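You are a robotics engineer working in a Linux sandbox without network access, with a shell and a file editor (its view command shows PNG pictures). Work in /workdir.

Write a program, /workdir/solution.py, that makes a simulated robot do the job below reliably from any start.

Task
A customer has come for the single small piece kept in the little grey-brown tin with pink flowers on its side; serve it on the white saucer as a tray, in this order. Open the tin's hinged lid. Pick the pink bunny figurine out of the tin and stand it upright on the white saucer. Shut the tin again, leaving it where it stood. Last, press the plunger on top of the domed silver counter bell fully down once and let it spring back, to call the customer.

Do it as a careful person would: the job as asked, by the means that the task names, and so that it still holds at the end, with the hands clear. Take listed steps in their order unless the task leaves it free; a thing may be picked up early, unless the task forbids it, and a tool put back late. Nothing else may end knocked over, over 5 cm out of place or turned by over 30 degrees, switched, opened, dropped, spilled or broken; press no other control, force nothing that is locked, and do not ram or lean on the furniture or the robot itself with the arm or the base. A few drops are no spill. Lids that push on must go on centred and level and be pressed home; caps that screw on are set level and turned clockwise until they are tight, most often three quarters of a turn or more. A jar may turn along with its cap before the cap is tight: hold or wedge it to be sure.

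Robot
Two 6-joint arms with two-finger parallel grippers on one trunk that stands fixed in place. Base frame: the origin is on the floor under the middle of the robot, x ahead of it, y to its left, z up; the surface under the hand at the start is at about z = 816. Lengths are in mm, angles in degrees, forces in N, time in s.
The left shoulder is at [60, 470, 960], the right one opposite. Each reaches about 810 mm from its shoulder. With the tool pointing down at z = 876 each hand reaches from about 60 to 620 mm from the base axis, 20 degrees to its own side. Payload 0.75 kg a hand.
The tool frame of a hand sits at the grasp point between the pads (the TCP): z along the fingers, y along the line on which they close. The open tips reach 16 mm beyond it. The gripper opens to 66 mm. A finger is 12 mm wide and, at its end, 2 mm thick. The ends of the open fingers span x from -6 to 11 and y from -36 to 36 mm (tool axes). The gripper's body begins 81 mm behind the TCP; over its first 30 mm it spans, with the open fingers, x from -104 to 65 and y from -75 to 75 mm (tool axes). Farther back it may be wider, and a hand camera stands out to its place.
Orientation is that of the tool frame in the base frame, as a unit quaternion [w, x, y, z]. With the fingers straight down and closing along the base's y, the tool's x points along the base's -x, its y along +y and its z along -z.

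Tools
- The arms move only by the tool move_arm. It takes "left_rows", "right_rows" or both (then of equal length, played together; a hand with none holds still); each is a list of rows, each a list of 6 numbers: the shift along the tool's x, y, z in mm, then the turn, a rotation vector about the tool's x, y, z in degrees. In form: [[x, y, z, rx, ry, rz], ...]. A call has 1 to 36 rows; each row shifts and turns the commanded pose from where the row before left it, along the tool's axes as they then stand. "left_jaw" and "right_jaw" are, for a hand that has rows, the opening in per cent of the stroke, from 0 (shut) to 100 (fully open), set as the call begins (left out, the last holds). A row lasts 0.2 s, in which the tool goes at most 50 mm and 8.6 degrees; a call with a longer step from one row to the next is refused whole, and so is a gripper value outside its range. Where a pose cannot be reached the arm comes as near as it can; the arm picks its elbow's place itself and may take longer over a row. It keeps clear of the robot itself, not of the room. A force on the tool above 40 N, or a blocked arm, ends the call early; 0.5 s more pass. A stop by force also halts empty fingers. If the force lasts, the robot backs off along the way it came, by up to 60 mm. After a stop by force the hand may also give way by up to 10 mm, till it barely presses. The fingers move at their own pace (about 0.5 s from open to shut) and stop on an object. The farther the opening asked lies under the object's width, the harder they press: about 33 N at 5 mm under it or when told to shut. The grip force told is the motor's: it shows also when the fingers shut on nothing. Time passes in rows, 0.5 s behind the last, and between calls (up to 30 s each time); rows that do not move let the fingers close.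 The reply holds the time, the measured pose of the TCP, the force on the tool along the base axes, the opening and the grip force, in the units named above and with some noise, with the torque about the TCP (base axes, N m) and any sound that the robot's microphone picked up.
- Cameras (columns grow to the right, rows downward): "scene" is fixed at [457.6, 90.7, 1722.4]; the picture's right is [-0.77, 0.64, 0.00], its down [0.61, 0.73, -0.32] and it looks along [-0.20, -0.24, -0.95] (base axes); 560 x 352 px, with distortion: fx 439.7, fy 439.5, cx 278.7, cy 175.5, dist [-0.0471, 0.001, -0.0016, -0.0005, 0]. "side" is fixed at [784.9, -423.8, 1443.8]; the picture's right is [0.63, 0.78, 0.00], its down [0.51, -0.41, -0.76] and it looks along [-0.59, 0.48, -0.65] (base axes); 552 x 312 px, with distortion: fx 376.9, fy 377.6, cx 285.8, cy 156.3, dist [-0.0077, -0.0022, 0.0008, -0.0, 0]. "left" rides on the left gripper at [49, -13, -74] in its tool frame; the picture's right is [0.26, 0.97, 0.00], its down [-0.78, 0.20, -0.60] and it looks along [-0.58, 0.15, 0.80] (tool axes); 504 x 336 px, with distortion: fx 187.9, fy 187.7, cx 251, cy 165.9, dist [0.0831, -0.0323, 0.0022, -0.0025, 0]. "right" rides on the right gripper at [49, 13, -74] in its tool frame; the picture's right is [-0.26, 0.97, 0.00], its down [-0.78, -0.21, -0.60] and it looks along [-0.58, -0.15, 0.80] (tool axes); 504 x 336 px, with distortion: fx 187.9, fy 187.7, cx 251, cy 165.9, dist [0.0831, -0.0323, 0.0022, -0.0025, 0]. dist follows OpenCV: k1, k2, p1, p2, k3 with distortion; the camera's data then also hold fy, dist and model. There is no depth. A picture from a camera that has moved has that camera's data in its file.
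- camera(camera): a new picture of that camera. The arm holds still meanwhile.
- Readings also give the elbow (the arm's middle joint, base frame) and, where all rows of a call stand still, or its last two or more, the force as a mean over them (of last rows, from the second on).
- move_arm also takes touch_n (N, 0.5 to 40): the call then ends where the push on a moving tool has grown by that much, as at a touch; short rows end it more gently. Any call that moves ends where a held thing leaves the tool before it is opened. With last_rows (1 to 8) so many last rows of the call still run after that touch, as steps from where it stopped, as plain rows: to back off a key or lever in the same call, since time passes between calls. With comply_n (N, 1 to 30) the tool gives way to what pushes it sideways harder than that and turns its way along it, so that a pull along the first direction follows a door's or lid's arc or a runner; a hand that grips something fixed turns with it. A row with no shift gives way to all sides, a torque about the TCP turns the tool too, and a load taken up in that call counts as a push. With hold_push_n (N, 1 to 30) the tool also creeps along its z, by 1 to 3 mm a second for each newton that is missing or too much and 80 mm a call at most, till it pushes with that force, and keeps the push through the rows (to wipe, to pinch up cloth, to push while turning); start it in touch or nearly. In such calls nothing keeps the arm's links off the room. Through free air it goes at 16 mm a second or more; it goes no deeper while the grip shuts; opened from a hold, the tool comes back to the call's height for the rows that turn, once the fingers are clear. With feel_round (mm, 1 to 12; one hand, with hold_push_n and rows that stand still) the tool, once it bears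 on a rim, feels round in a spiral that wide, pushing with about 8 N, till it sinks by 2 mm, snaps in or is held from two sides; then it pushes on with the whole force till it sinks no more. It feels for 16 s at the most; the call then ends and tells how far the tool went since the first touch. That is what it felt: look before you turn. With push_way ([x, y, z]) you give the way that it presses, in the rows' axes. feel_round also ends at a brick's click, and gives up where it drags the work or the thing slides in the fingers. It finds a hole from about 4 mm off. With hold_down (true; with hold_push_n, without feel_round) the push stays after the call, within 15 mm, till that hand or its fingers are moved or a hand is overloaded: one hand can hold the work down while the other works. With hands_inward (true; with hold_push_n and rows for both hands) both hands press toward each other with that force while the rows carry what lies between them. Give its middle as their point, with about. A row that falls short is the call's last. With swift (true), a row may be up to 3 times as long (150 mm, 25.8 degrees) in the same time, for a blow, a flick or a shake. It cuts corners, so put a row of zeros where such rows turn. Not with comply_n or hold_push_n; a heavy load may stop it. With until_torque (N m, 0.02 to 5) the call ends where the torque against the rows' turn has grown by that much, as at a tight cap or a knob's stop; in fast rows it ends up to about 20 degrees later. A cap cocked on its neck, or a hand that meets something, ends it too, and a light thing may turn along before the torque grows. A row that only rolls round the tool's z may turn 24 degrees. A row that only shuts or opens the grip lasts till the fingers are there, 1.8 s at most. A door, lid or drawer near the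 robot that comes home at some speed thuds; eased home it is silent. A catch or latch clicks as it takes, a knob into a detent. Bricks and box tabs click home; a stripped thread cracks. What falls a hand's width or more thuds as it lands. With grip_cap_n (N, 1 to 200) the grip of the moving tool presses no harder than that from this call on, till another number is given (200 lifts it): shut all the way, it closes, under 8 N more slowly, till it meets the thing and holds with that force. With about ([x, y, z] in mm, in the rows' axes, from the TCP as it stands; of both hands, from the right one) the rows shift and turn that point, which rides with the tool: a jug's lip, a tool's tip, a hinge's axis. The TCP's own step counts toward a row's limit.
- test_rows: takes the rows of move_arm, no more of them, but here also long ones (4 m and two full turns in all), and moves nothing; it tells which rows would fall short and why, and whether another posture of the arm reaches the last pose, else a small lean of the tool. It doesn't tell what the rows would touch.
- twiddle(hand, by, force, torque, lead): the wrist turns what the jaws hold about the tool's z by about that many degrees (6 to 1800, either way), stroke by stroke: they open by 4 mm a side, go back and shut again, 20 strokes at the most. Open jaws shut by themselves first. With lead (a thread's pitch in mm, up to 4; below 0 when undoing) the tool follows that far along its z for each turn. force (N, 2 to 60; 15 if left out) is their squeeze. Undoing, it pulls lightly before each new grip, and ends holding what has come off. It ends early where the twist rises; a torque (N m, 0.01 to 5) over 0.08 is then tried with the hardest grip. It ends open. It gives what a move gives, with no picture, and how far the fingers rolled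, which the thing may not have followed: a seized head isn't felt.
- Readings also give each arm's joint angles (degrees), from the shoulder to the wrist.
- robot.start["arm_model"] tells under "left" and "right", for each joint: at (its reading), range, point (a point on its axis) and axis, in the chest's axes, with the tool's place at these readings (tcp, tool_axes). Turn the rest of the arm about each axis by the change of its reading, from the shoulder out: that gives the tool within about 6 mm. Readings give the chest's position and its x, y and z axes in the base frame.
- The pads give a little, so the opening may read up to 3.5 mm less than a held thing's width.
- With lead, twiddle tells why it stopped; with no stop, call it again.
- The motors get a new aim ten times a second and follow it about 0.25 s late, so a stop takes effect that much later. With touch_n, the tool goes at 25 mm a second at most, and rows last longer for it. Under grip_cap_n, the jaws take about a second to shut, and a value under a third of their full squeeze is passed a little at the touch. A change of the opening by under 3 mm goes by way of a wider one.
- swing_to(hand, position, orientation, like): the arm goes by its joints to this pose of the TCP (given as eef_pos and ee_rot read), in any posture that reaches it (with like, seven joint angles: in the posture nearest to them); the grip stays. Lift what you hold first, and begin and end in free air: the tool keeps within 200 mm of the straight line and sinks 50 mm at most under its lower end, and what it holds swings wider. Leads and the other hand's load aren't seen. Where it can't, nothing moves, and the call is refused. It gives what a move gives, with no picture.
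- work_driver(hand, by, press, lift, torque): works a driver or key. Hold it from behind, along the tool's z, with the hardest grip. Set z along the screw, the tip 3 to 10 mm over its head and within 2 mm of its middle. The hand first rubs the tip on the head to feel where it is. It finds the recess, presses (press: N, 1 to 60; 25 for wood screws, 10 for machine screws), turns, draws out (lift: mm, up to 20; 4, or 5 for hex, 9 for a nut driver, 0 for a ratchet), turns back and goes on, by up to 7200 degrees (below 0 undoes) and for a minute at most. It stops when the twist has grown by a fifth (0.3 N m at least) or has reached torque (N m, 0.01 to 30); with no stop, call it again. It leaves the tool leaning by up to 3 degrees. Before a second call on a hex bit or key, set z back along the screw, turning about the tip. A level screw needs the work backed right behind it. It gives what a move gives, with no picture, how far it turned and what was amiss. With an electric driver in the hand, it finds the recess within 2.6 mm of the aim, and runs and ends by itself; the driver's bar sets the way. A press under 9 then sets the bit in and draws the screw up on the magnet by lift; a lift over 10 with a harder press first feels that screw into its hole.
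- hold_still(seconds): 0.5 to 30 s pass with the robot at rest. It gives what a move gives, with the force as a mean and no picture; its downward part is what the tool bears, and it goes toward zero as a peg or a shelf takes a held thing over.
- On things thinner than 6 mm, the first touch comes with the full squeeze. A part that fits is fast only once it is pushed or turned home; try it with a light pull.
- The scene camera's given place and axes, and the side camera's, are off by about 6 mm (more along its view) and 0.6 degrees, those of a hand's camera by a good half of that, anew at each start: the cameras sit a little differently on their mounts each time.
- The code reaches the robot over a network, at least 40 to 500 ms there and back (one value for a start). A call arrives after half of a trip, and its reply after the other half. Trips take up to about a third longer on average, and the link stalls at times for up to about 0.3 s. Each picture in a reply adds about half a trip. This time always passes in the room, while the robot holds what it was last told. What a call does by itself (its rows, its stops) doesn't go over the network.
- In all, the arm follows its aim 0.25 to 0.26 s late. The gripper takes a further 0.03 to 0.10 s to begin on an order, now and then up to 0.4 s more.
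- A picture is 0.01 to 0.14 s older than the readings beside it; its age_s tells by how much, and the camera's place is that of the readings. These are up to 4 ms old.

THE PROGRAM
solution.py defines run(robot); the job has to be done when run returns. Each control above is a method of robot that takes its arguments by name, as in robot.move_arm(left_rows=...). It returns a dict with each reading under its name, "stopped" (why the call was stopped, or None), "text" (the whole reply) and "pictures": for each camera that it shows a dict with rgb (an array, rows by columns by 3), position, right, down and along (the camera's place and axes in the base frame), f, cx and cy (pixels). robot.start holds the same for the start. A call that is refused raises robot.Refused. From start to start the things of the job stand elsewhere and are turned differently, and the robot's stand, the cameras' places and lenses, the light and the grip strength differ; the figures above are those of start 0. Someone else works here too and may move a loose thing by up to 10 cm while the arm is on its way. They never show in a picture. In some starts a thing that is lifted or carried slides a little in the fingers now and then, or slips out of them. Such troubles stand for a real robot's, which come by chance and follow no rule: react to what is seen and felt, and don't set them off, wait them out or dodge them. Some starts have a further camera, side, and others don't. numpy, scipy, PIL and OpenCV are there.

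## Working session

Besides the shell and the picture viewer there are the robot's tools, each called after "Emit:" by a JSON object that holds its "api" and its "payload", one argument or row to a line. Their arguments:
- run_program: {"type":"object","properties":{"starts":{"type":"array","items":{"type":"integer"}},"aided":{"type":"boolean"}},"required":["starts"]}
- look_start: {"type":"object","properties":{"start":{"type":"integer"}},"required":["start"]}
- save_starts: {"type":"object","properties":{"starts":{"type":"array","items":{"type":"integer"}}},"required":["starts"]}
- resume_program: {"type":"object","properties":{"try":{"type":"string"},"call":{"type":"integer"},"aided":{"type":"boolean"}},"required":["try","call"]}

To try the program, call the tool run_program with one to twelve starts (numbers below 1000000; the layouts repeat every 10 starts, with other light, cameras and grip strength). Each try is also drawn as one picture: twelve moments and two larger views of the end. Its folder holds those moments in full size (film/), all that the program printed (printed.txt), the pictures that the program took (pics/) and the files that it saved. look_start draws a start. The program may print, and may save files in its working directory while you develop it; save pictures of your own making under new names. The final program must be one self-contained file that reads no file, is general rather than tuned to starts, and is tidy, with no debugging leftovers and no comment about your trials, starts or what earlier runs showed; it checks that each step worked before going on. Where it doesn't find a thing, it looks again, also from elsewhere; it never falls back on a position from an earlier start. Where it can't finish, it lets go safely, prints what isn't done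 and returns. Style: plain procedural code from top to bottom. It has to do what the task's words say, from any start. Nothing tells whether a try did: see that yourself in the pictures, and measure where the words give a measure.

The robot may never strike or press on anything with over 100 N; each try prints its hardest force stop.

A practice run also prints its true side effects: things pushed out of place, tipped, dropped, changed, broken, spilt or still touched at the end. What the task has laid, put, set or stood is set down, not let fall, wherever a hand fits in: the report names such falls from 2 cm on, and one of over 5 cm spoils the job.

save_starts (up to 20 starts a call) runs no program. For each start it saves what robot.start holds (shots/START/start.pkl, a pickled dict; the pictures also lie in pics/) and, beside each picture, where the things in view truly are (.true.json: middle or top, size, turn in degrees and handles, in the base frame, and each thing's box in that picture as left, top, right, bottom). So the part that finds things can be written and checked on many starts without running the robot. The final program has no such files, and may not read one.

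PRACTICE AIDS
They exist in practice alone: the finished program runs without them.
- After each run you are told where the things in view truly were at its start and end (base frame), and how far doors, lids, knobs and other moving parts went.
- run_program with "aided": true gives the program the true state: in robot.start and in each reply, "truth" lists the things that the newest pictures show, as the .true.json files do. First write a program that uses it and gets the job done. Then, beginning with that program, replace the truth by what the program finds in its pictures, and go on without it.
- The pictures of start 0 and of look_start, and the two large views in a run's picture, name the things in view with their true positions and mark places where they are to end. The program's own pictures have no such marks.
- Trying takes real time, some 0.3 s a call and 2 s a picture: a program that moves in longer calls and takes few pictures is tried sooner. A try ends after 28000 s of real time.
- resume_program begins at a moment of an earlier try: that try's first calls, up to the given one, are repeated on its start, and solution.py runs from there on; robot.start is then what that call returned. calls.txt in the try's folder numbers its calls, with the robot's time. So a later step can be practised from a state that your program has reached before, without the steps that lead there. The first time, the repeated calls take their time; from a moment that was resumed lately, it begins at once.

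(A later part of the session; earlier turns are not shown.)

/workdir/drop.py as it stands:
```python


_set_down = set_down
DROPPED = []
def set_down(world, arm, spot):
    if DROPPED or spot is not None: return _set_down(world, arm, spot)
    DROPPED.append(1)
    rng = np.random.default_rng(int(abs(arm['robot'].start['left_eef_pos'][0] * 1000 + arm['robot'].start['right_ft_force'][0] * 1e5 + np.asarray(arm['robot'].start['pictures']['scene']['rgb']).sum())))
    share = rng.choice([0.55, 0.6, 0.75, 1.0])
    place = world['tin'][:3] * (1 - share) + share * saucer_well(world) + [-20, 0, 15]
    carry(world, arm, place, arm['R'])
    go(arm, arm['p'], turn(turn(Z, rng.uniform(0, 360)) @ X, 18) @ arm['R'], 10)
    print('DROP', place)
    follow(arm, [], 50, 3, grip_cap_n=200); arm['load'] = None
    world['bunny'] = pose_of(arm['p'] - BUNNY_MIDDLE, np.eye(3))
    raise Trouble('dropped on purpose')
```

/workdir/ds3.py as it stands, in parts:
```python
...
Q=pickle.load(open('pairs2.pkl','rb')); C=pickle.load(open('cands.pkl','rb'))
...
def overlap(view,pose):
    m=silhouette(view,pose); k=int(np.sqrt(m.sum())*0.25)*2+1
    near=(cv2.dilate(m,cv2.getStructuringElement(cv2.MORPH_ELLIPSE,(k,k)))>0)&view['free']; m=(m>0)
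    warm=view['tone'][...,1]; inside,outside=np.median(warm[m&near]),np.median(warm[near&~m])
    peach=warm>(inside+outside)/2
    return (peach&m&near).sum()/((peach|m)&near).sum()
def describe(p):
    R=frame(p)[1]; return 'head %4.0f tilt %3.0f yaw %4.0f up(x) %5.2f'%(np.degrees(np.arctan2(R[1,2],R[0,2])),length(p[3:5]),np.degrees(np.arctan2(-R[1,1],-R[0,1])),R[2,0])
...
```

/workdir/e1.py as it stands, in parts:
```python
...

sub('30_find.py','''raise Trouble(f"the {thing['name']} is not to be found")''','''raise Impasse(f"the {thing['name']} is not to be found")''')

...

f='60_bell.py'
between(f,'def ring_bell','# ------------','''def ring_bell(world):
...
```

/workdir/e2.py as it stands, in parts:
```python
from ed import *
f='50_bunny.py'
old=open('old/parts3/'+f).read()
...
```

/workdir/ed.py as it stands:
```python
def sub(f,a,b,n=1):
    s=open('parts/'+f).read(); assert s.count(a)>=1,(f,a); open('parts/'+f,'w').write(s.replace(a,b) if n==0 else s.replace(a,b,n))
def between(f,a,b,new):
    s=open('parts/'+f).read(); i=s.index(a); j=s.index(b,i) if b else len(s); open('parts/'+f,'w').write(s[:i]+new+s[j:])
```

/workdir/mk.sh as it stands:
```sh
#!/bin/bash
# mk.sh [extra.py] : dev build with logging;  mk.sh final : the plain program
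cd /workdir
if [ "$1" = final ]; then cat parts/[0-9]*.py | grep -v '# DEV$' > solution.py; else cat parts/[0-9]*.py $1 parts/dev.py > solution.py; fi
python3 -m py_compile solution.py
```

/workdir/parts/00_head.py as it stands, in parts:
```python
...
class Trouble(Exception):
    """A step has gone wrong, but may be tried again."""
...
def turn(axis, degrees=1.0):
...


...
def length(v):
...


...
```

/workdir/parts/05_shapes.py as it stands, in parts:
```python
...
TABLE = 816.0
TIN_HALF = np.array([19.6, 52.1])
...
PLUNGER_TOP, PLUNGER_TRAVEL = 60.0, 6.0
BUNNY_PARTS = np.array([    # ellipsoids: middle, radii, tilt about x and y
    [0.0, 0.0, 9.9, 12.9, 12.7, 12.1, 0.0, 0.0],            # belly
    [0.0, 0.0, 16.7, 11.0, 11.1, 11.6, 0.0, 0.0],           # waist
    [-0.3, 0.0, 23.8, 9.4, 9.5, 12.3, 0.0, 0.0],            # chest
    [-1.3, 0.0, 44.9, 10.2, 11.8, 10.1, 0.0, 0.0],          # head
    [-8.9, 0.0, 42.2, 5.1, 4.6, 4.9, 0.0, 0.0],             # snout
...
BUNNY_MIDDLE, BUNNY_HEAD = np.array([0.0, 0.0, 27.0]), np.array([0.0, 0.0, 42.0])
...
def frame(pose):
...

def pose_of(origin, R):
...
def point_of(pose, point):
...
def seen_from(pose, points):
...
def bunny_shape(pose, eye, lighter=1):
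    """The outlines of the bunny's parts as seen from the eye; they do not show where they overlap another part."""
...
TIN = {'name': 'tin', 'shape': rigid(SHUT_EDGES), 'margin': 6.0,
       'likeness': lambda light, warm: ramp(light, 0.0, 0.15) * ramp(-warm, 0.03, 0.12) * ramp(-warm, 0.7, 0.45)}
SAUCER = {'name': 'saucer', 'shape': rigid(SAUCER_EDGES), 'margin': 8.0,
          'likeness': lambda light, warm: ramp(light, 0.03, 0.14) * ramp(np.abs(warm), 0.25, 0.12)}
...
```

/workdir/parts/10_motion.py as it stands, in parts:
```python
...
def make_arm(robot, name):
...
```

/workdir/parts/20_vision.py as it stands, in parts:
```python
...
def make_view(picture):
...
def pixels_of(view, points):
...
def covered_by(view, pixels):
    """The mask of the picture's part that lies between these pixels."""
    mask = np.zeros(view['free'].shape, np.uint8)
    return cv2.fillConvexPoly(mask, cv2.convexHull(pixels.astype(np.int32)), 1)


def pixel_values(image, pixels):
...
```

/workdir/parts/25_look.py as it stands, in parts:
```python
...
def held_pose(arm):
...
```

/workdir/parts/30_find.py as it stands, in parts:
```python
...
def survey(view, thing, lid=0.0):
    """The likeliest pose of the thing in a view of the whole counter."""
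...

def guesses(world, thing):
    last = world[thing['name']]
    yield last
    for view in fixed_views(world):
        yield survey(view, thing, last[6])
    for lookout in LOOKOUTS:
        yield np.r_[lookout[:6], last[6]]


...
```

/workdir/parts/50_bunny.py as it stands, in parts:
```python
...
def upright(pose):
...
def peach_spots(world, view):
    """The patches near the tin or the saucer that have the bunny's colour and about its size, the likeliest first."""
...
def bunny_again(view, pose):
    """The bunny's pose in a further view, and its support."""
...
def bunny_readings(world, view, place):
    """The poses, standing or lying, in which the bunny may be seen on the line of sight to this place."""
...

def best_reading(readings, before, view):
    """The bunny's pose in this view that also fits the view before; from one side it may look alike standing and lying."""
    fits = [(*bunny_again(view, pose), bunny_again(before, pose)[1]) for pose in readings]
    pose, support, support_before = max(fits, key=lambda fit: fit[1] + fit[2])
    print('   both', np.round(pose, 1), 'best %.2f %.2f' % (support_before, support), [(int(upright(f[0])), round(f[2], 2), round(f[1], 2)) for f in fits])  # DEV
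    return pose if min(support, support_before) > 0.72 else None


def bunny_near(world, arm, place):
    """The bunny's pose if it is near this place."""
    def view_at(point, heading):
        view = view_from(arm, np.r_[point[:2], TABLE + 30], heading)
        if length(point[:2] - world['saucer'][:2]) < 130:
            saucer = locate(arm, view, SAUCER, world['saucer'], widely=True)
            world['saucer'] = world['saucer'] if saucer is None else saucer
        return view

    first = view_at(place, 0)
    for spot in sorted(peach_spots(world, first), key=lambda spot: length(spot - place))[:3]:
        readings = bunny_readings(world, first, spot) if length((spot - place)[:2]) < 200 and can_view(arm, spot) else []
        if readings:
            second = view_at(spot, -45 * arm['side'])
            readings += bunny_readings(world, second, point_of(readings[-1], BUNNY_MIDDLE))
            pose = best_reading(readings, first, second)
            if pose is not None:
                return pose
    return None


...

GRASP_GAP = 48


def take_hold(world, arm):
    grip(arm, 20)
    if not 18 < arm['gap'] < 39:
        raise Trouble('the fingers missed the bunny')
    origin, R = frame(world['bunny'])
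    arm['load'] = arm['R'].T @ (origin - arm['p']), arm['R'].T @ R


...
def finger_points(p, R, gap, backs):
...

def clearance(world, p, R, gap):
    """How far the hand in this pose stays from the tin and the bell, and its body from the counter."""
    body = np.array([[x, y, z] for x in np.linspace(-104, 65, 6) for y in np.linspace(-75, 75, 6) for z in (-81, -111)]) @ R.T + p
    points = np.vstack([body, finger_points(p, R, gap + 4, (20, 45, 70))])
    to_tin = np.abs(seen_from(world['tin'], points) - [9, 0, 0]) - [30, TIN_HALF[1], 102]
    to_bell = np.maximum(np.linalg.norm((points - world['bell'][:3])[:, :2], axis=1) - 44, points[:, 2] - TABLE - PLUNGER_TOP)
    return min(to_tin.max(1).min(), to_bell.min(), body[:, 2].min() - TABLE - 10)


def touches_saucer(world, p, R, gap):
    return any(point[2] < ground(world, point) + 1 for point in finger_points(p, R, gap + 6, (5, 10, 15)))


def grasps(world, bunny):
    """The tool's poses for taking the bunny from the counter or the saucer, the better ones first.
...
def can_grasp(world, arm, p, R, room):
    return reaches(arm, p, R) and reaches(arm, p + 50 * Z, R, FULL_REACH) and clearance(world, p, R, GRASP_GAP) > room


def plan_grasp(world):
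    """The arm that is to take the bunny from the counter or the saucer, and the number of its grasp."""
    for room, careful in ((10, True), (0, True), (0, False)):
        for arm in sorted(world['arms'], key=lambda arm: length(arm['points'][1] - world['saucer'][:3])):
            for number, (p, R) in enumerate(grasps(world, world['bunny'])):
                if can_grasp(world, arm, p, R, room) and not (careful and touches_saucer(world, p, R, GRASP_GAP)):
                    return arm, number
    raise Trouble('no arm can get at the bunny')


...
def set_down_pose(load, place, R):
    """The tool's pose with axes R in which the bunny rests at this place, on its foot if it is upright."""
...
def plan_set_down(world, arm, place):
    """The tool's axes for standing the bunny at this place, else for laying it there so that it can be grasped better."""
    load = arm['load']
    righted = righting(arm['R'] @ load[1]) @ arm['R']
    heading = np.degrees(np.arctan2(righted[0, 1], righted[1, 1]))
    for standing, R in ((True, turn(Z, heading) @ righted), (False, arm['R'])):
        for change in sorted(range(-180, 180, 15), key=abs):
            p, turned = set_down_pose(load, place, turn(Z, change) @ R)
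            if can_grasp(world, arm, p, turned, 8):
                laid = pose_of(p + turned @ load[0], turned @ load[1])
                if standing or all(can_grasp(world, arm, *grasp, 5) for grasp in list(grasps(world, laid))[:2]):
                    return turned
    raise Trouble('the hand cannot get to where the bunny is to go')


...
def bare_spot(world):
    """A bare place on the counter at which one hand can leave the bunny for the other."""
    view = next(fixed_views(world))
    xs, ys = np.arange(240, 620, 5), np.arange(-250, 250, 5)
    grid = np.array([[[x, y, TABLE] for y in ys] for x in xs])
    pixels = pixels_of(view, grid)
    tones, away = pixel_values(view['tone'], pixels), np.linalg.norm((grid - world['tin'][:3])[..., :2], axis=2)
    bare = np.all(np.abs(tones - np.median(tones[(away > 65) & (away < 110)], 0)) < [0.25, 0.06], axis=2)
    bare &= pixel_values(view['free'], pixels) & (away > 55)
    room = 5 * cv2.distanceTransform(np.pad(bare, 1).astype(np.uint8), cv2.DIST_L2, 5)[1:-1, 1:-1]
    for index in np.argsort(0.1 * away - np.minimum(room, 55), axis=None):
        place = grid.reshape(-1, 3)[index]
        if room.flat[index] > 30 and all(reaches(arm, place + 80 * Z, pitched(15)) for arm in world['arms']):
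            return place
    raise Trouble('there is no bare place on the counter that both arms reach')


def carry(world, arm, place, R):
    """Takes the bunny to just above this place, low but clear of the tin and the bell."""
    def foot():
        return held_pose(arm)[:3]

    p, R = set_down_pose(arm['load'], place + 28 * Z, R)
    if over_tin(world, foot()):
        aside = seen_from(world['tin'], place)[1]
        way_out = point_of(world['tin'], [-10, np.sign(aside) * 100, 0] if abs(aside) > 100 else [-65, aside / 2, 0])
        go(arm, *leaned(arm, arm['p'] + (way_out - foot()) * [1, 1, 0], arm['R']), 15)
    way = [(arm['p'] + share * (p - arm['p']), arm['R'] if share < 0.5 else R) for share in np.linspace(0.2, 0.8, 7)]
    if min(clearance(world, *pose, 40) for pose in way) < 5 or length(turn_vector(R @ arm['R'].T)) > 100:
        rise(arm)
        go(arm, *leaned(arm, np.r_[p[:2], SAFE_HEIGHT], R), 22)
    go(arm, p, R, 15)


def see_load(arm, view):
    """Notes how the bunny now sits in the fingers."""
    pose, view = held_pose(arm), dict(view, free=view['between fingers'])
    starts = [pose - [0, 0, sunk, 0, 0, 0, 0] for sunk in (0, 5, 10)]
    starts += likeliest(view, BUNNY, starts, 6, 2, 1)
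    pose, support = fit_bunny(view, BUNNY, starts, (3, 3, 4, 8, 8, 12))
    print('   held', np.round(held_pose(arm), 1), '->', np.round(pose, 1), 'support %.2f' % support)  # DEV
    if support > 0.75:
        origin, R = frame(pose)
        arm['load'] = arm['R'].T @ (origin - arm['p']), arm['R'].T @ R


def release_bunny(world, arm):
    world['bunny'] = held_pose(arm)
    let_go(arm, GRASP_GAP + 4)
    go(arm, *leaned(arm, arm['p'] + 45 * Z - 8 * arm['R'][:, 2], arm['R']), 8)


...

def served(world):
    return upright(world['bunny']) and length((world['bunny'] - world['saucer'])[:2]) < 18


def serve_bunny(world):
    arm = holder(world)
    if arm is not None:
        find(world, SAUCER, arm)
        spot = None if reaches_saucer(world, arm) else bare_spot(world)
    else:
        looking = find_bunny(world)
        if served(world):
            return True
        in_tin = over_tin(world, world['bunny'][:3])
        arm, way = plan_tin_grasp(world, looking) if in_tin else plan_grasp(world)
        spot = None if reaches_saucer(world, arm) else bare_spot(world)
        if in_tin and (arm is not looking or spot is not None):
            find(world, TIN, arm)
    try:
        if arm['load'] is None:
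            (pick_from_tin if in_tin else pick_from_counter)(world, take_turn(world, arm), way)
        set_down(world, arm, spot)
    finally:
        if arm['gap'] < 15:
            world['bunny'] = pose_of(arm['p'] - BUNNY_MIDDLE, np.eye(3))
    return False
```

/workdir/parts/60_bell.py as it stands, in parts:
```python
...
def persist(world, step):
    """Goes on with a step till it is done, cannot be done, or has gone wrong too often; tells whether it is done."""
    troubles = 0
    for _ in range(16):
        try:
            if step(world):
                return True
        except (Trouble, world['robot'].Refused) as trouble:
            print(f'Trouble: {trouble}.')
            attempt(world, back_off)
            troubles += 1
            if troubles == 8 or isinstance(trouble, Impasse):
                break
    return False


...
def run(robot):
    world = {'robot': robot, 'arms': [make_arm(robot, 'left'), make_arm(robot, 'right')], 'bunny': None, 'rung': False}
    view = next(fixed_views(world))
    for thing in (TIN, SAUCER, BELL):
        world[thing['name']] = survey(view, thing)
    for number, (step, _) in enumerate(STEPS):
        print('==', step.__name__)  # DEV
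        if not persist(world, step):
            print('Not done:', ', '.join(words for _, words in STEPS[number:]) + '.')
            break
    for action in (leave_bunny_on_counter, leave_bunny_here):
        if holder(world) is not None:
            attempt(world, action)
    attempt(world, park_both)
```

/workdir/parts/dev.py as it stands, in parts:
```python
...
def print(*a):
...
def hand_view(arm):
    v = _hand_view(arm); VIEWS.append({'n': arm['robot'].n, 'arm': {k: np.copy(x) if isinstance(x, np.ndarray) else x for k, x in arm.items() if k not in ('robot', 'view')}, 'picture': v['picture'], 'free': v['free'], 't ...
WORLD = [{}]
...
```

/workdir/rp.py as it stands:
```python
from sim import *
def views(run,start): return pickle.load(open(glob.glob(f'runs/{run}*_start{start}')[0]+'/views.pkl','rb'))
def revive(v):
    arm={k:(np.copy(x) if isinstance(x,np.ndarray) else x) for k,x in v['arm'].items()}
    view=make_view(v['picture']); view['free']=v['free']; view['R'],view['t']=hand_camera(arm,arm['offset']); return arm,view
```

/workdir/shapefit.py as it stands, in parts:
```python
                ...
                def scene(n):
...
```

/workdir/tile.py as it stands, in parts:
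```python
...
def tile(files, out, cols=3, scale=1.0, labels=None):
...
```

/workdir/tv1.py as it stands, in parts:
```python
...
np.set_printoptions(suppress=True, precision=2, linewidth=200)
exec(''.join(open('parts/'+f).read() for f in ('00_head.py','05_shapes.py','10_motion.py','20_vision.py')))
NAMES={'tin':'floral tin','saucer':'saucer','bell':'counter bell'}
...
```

View /workdir/viz/a.png

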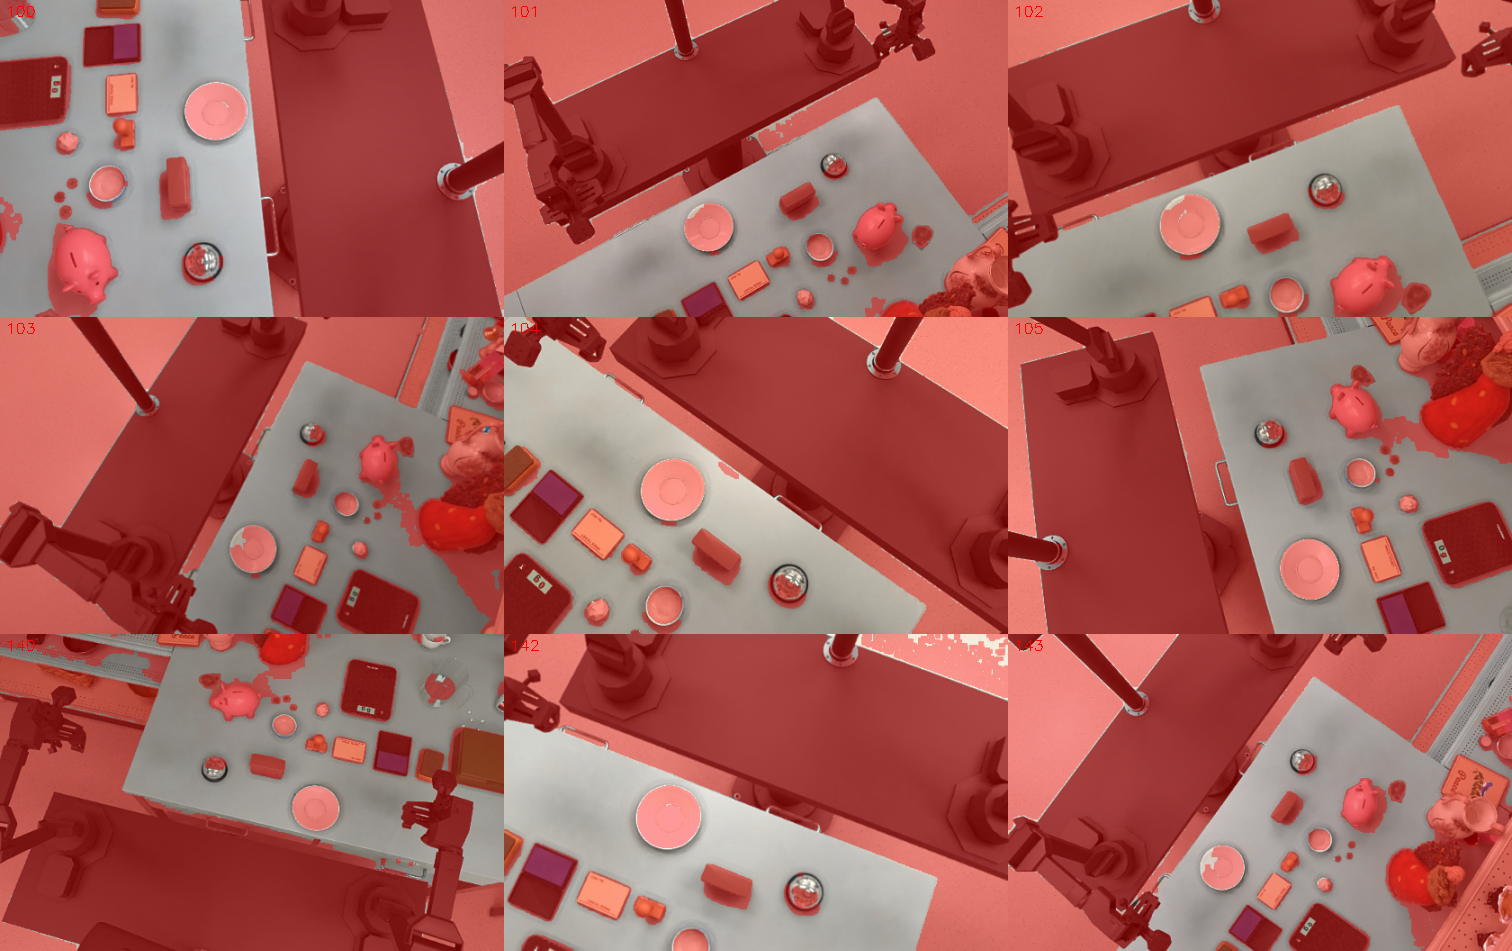

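```bash
cd /workdir; cat > e3.py <<'E'
from ed import *
sub('20_vision.py',"cv2.convexHull(pixels.astype(np.int32))","cv2.convexHull(np.rint(pixels).astype(np.int32))")
between('50_bunny.py',"def best_reading(","def bunny_near(",'''def overlap(view, pose):
    """How well the bunny's silhouette in this pose agrees with the warm-coloured patch there, from 0 to 1."""
    rims = pixels_of(view, bunny_shape(pose, view['t'])[0][:, 0]).reshape(len(BUNNY_PARTS), -1, 2)
    inside = np.any([covered_by(view, rim) for rim in rims], 0) & view['free']
    around = (cv2.dilate(inside.astype(np.uint8), np.ones((19, 19), np.uint8)) > 0) & view['free'] & ~inside
    if not (inside.any() and around.any()):
        return 0.0
    warmth = view['tone'][..., 1]
    warm = warmth > (np.median(warmth[inside]) + np.median(warmth[around])) / 2
    return (warm & inside).sum() / (inside.sum() + (warm & around).sum())


def best_reading(readings, views):
    """The bunny's pose that fits both views best; in one alone, standing and lying or head and foot may look alike."""
    best, most = None, 0.0
    for reading in readings:
        fits = [bunny_again(view, reading) for view in views]
        merit = sum(overlap(view, pose) + 0.3 * support for view, (pose, support) in zip(views, fits))
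        if merit > most and min(support for _, support in fits) > 0.72:
            best, most = fits[-1][0], merit
    print('   both', best, 'merit %.2f' % most)  # DEV
    return best


''')
sub('50_bunny.py',"best_reading(readings, first, second)","best_reading(readings, (first, second))")
sub('50_bunny.py',"""    origin, R = frame(world['bunny'])
    arm['load'] = arm['R'].T @ (origin - arm['p']), arm['R'].T @ R
""","""    note_load(arm, world['bunny'])
    world['set down'] = False
""")
sub('50_bunny.py',"def take_hold(world, arm):",'''def note_load(arm, bunny):
    origin, R = frame(bunny)
    arm['load'] = arm['R'].T @ (origin - arm['p']), arm['R'].T @ R


def take_hold(world, arm):''')
sub('50_bunny.py',"""        origin, R = frame(pose)
        arm['load'] = arm['R'].T @ (origin - arm['p']), arm['R'].T @ R
""","""        note_load(arm, pose)
""")
sub('50_bunny.py',"    world['bunny'] = held_pose(arm)\n    let_go","    world['bunny'], world['set down'] = held_pose(arm), True\n    let_go")
between('50_bunny.py',"def served(world):","def serve_bunny(",'''def served(world):
    """Whether the bunny stands in the middle of the saucer, and got there by being set down rather than by a fall."""
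    return world['set down'] and upright(world['bunny']) and length((world['bunny'] - world['saucer'])[:2]) < 18


''')
between('50_bunny.py',"def clearance(","def touches_saucer(",'''def clearance(world, p, R, gap):
    """How far the hand in this pose stays from the tin and the bell, and its body from the counter.

    The height of the other things is not known, so room counts as tight where the body hangs low over one of them.
    """
    body = np.array([[x, y, z] for x in np.linspace(-104, 65, 8) for y in np.linspace(-75, 75, 7) for z in (-81, -111)]) @ R.T + p
    points, overview = np.vstack([body, finger_points(p, R, gap + 4, (20, 45, 70))]), world['overview']
    to_tin = np.abs(seen_from(world['tin'], points) - [9, 0, 0]) - [30, TIN_HALF[1], 102]
    to_bell = np.maximum(np.linalg.norm((points - world['bell'][:3])[:, :2], axis=1) - 44, points[:, 2] - TABLE - PLUNGER_TOP)
    tight = np.any(pixel_values(overview['clutter'], pixels_of(overview, body)) & (body[:, 2] < TABLE + 88))
    return min(to_tin.max(1).min(), to_bell.min(), body[:, 2].min() - TABLE - 10, TIGHT if tight else np.inf)


''')
sub('50_bunny.py',"GRASP_GAP = 48\n","GRASP_GAP = 48\nROOMY, TIGHT = 9, 5         # clearances of the hand\n")
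sub('50_bunny.py',"clearance(world, p, R, GRASP_GAP) > room","clearance(world, p, R, GRASP_GAP) >= room")
sub('50_bunny.py',"((10, True), (0, True), (0, False))","((ROOMY, True), (0, True), (0, False))")
between('50_bunny.py',"    for standing, R in ((True,","    raise Trouble('the hand cannot get to where",'''    for standing, room in ((True, ROOMY), (True, TIGHT), (False, ROOMY), (False, TIGHT)):
        for change in sorted(range(-180, 180, 15), key=abs):
            p, R = set_down_pose(load, place, turn(Z, heading + change) @ righted if standing else turn(Z, change) @ arm['R'])
            if can_grasp(world, arm, p, R, room):
                laid = pose_of(p + R @ load[0], R @ load[1])
                if standing or all(can_grasp(world, arm, *grasp, room) for grasp in list(grasps(world, laid))[:2]):
                    return R
''')
between('50_bunny.py',"    pixels = pixels_of(view, grid)\n","    room = 5 * cv2",'''    away = np.linalg.norm((grid - world['tin'][:3])[..., :2], axis=2)
    bare = pixel_values(bare_counter(world, view), pixels_of(view, grid)) & (away > 55)
''')
sub('50_bunny.py',"for pose in way) < 5 or","for pose in way) < TIGHT or")
sub('30_find.py',"def guesses(world, thing):",'''def bare_counter(world, view):
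    """The mask of what has the colour of the counter round the tin."""
    around = np.array([world['tin'][:3] + r * turn(Z, angle) @ X for angle in range(0, 360, 10) for r in (70, 90, 110)])
    tone = np.median(pixel_values(view['tone'], pixels_of(view, around)), 0)
    return np.all(np.abs(view['tone'] - tone) < [0.25, 0.06], axis=2) & view['free']


def clutter_in(world, view):
    """The mask of the things on the counter, but for the tin and the saucer."""
    bare, speck = bare_counter(world, view).astype(np.uint8), np.ones((5, 5), np.uint8)
    outlines, _ = cv2.findContours(cv2.morphologyEx(bare, cv2.MORPH_OPEN, speck), cv2.RETR_EXTERNAL, cv2.CHAIN_APPROX_SIMPLE)
    clutter = covered_by(view, max(outlines, key=cv2.contourArea)) & (1 - bare)
    for thing in (TIN, SAUCER):
        outline = pixels_of(view, thing['shape'](world[thing['name']], view['t'])[0][:, 0])
        clutter &= 1 - cv2.dilate(covered_by(view, outline), speck, iterations=3)
    return cv2.dilate(cv2.morphologyEx(clutter, cv2.MORPH_OPEN, speck), speck) > 0


def guesses(world, thing):''')
sub('60_bell.py',"""make_arm(robot, 'right')], 'bunny': None, 'rung': False}""","""make_arm(robot, 'right')],
             'bunny': None, 'set down': False, 'rung': False}""")
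sub('60_bell.py',"""        world[thing['name']] = survey(view, thing)
""","""        world[thing['name']] = survey(view, thing)
    world['overview'] = dict(view, clutter=clutter_in(world, view))
""")
sub('60_bell.py',"for _ in range(16):\n        try:\n            if step","for _ in range(20):\n        try:\n            if step")
sub('dev.py',"not in ('robot', 'arms')}","not in ('robot', 'arms', 'overview')}")
E
python3 e3.py; cat > ds6.py <<'E'
from rp import *
from PIL import Image
import json
ims=[];L=[]
for d in sorted(glob.glob('runs/017_start*'))[:6]+sorted(glob.glob('runs/029_start*'))[:3]:
    f=sorted(glob.glob(d+'/pics/*scene.png'))[0]
    pic=json.load(open(f[:-4]+'.json')); pic['rgb']=np.array(Image.open(f).convert('RGB'))
    f=glob.glob(d+'/pics/004_scene.png')[0]; pic=json.load(open(f[:-4]+'.json')); pic['rgb']=np.array(Image.open(f).convert('RGB'))
    view=make_view(pic); w={'tin':survey(view,TIN),'saucer':survey(view,SAUCER)}
    clutter=clutter_in(w,view)
    im=pic['rgb'][...,::-1].copy(); im[clutter]=im[clutter]*0.6+np.array([0,0,100]); ims.append(im); L.append(d[-3:])
tile(ims,'viz/a.png',3,0.7,L)
E
python3 ds6.py
```

```text
(no output)
```

View /workdir/viz/a.png

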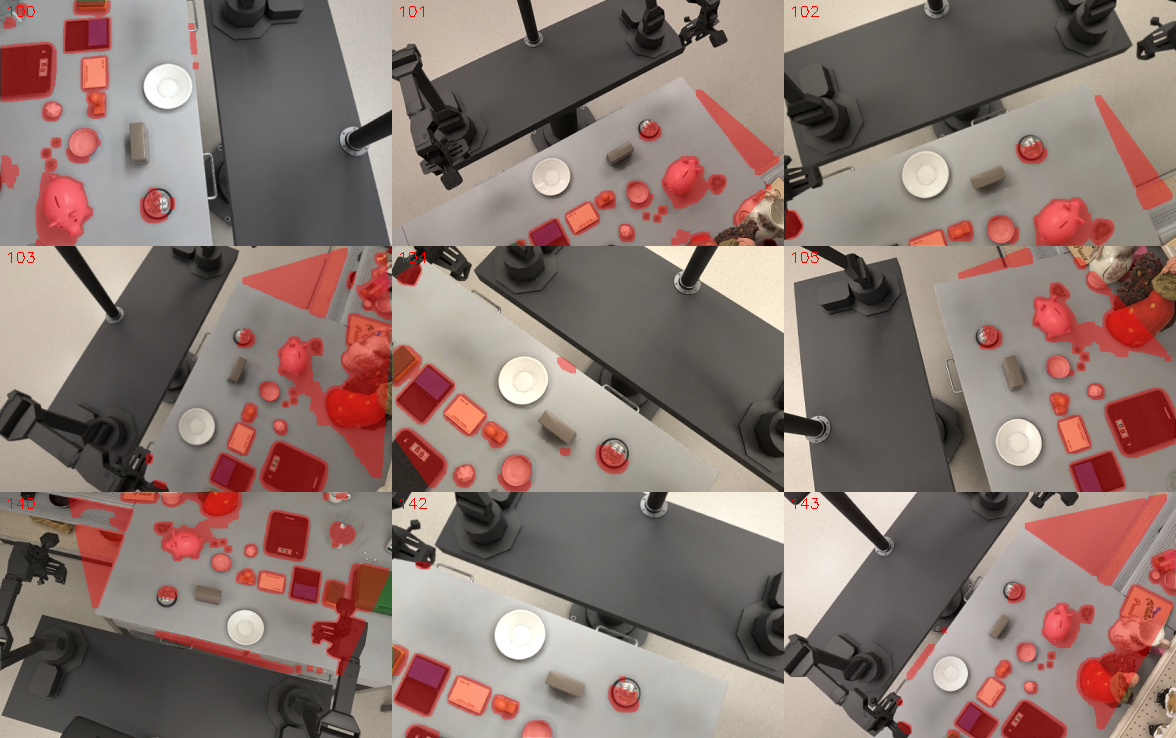

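```bash
cd /workdir; python3 - <<'E'
from ed import *
sub('30_find.py',"max(outlines, key=cv2.contourArea))","max(outlines, key=cv2.contourArea, default=np.zeros((1, 2))))")
E
cat > ds7.py <<'E'
from ds3 import *
from multiprocessing import Pool
def work(i):
    n,a,b,t=Q[i]; world=dict(b['world']); (_,va),(_,vb)=revive(a),revive(b)
    spots=sorted(peach_spots(world,va),key=lambda s:length(s-t['centre']))
    spot=spots[0] if spots else np.array(t['centre'],float)
    r=bunny_readings(world,va,spot); r+=bunny_readings(world,vb,point_of(r[-1],BUNNY_MIDDLE))
    p=best_reading(r,(va,vb)); return f"{i} {n} {t['yaw']} {t['tilt']} spots {len(spots)} "+(describe(p) if p is not None else 'None')
if __name__=='__main__':
    with Pool(2) as p: print('\n'.join(p.map(work,[2,3,6,9,14,16,17,18,20,21,24,25,31,33,13,32],1)))
E
OMP_NUM_THREADS=1 python3 ds7.py | grep -v both
```

```text
2 016:33 107.0 96 spots 1 head -163 tilt  94 yaw  107 up(x) -0.98
3 016:33 97.0 98 spots 1 head -168 tilt  94 yaw  100 up(x) -0.91
6 016:35 95.0 98 spots 1 head -172 tilt  95 yaw   95 up(x) -0.93
9 016:46 -37.0 91 spots 2 head -130 tilt  88 yaw  -42 up(x)  0.67
14 029:142 -83.0 95 spots 1 head    6 tilt  92 yaw  -83 up(x) -0.92
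16 029:142 -129.0 98 spots 1 head  -36 tilt  95 yaw -128 up(x) -0.91
17 029:142 -140.0 98 spots 1 head  -44 tilt  98 yaw -138 up(x) -0.89
18 029:142 -133.0 96 spots 1 head  -41 tilt  95 yaw -131 up(x) -1.00
20 029:142 -120.0 96 spots 1 head  -29 tilt  96 yaw -118 up(x) -0.99
21 029:143 -19.0 88 spots 1 head -105 tilt  92 yaw  -13 up(x)  0.64
24 029:144 -139.0 96 spots 1 head  -49 tilt  96 yaw -139 up(x) -0.99
25 029:144 -133.0 96 spots 1 head  -43 tilt  97 yaw -133 up(x) -0.99
31 029:145 -47.0 72 spots 1 head -150 tilt  70 yaw  -44 up(x)  0.72
33 029:149 -29.0 83 spots 1 head -130 tilt  79 yaw  -26 up(x)  0.59
13 029:140 37.0 0 spots 1 head  164 tilt   0 yaw   38 up(x) -0.01
32 029:145 138.0 0 spots 1 head -144 tilt   0 yaw  138 up(x) -0.00
```

```bash
cd /workdir; ./mk.sh drop.py
```

```text
(no output)
```

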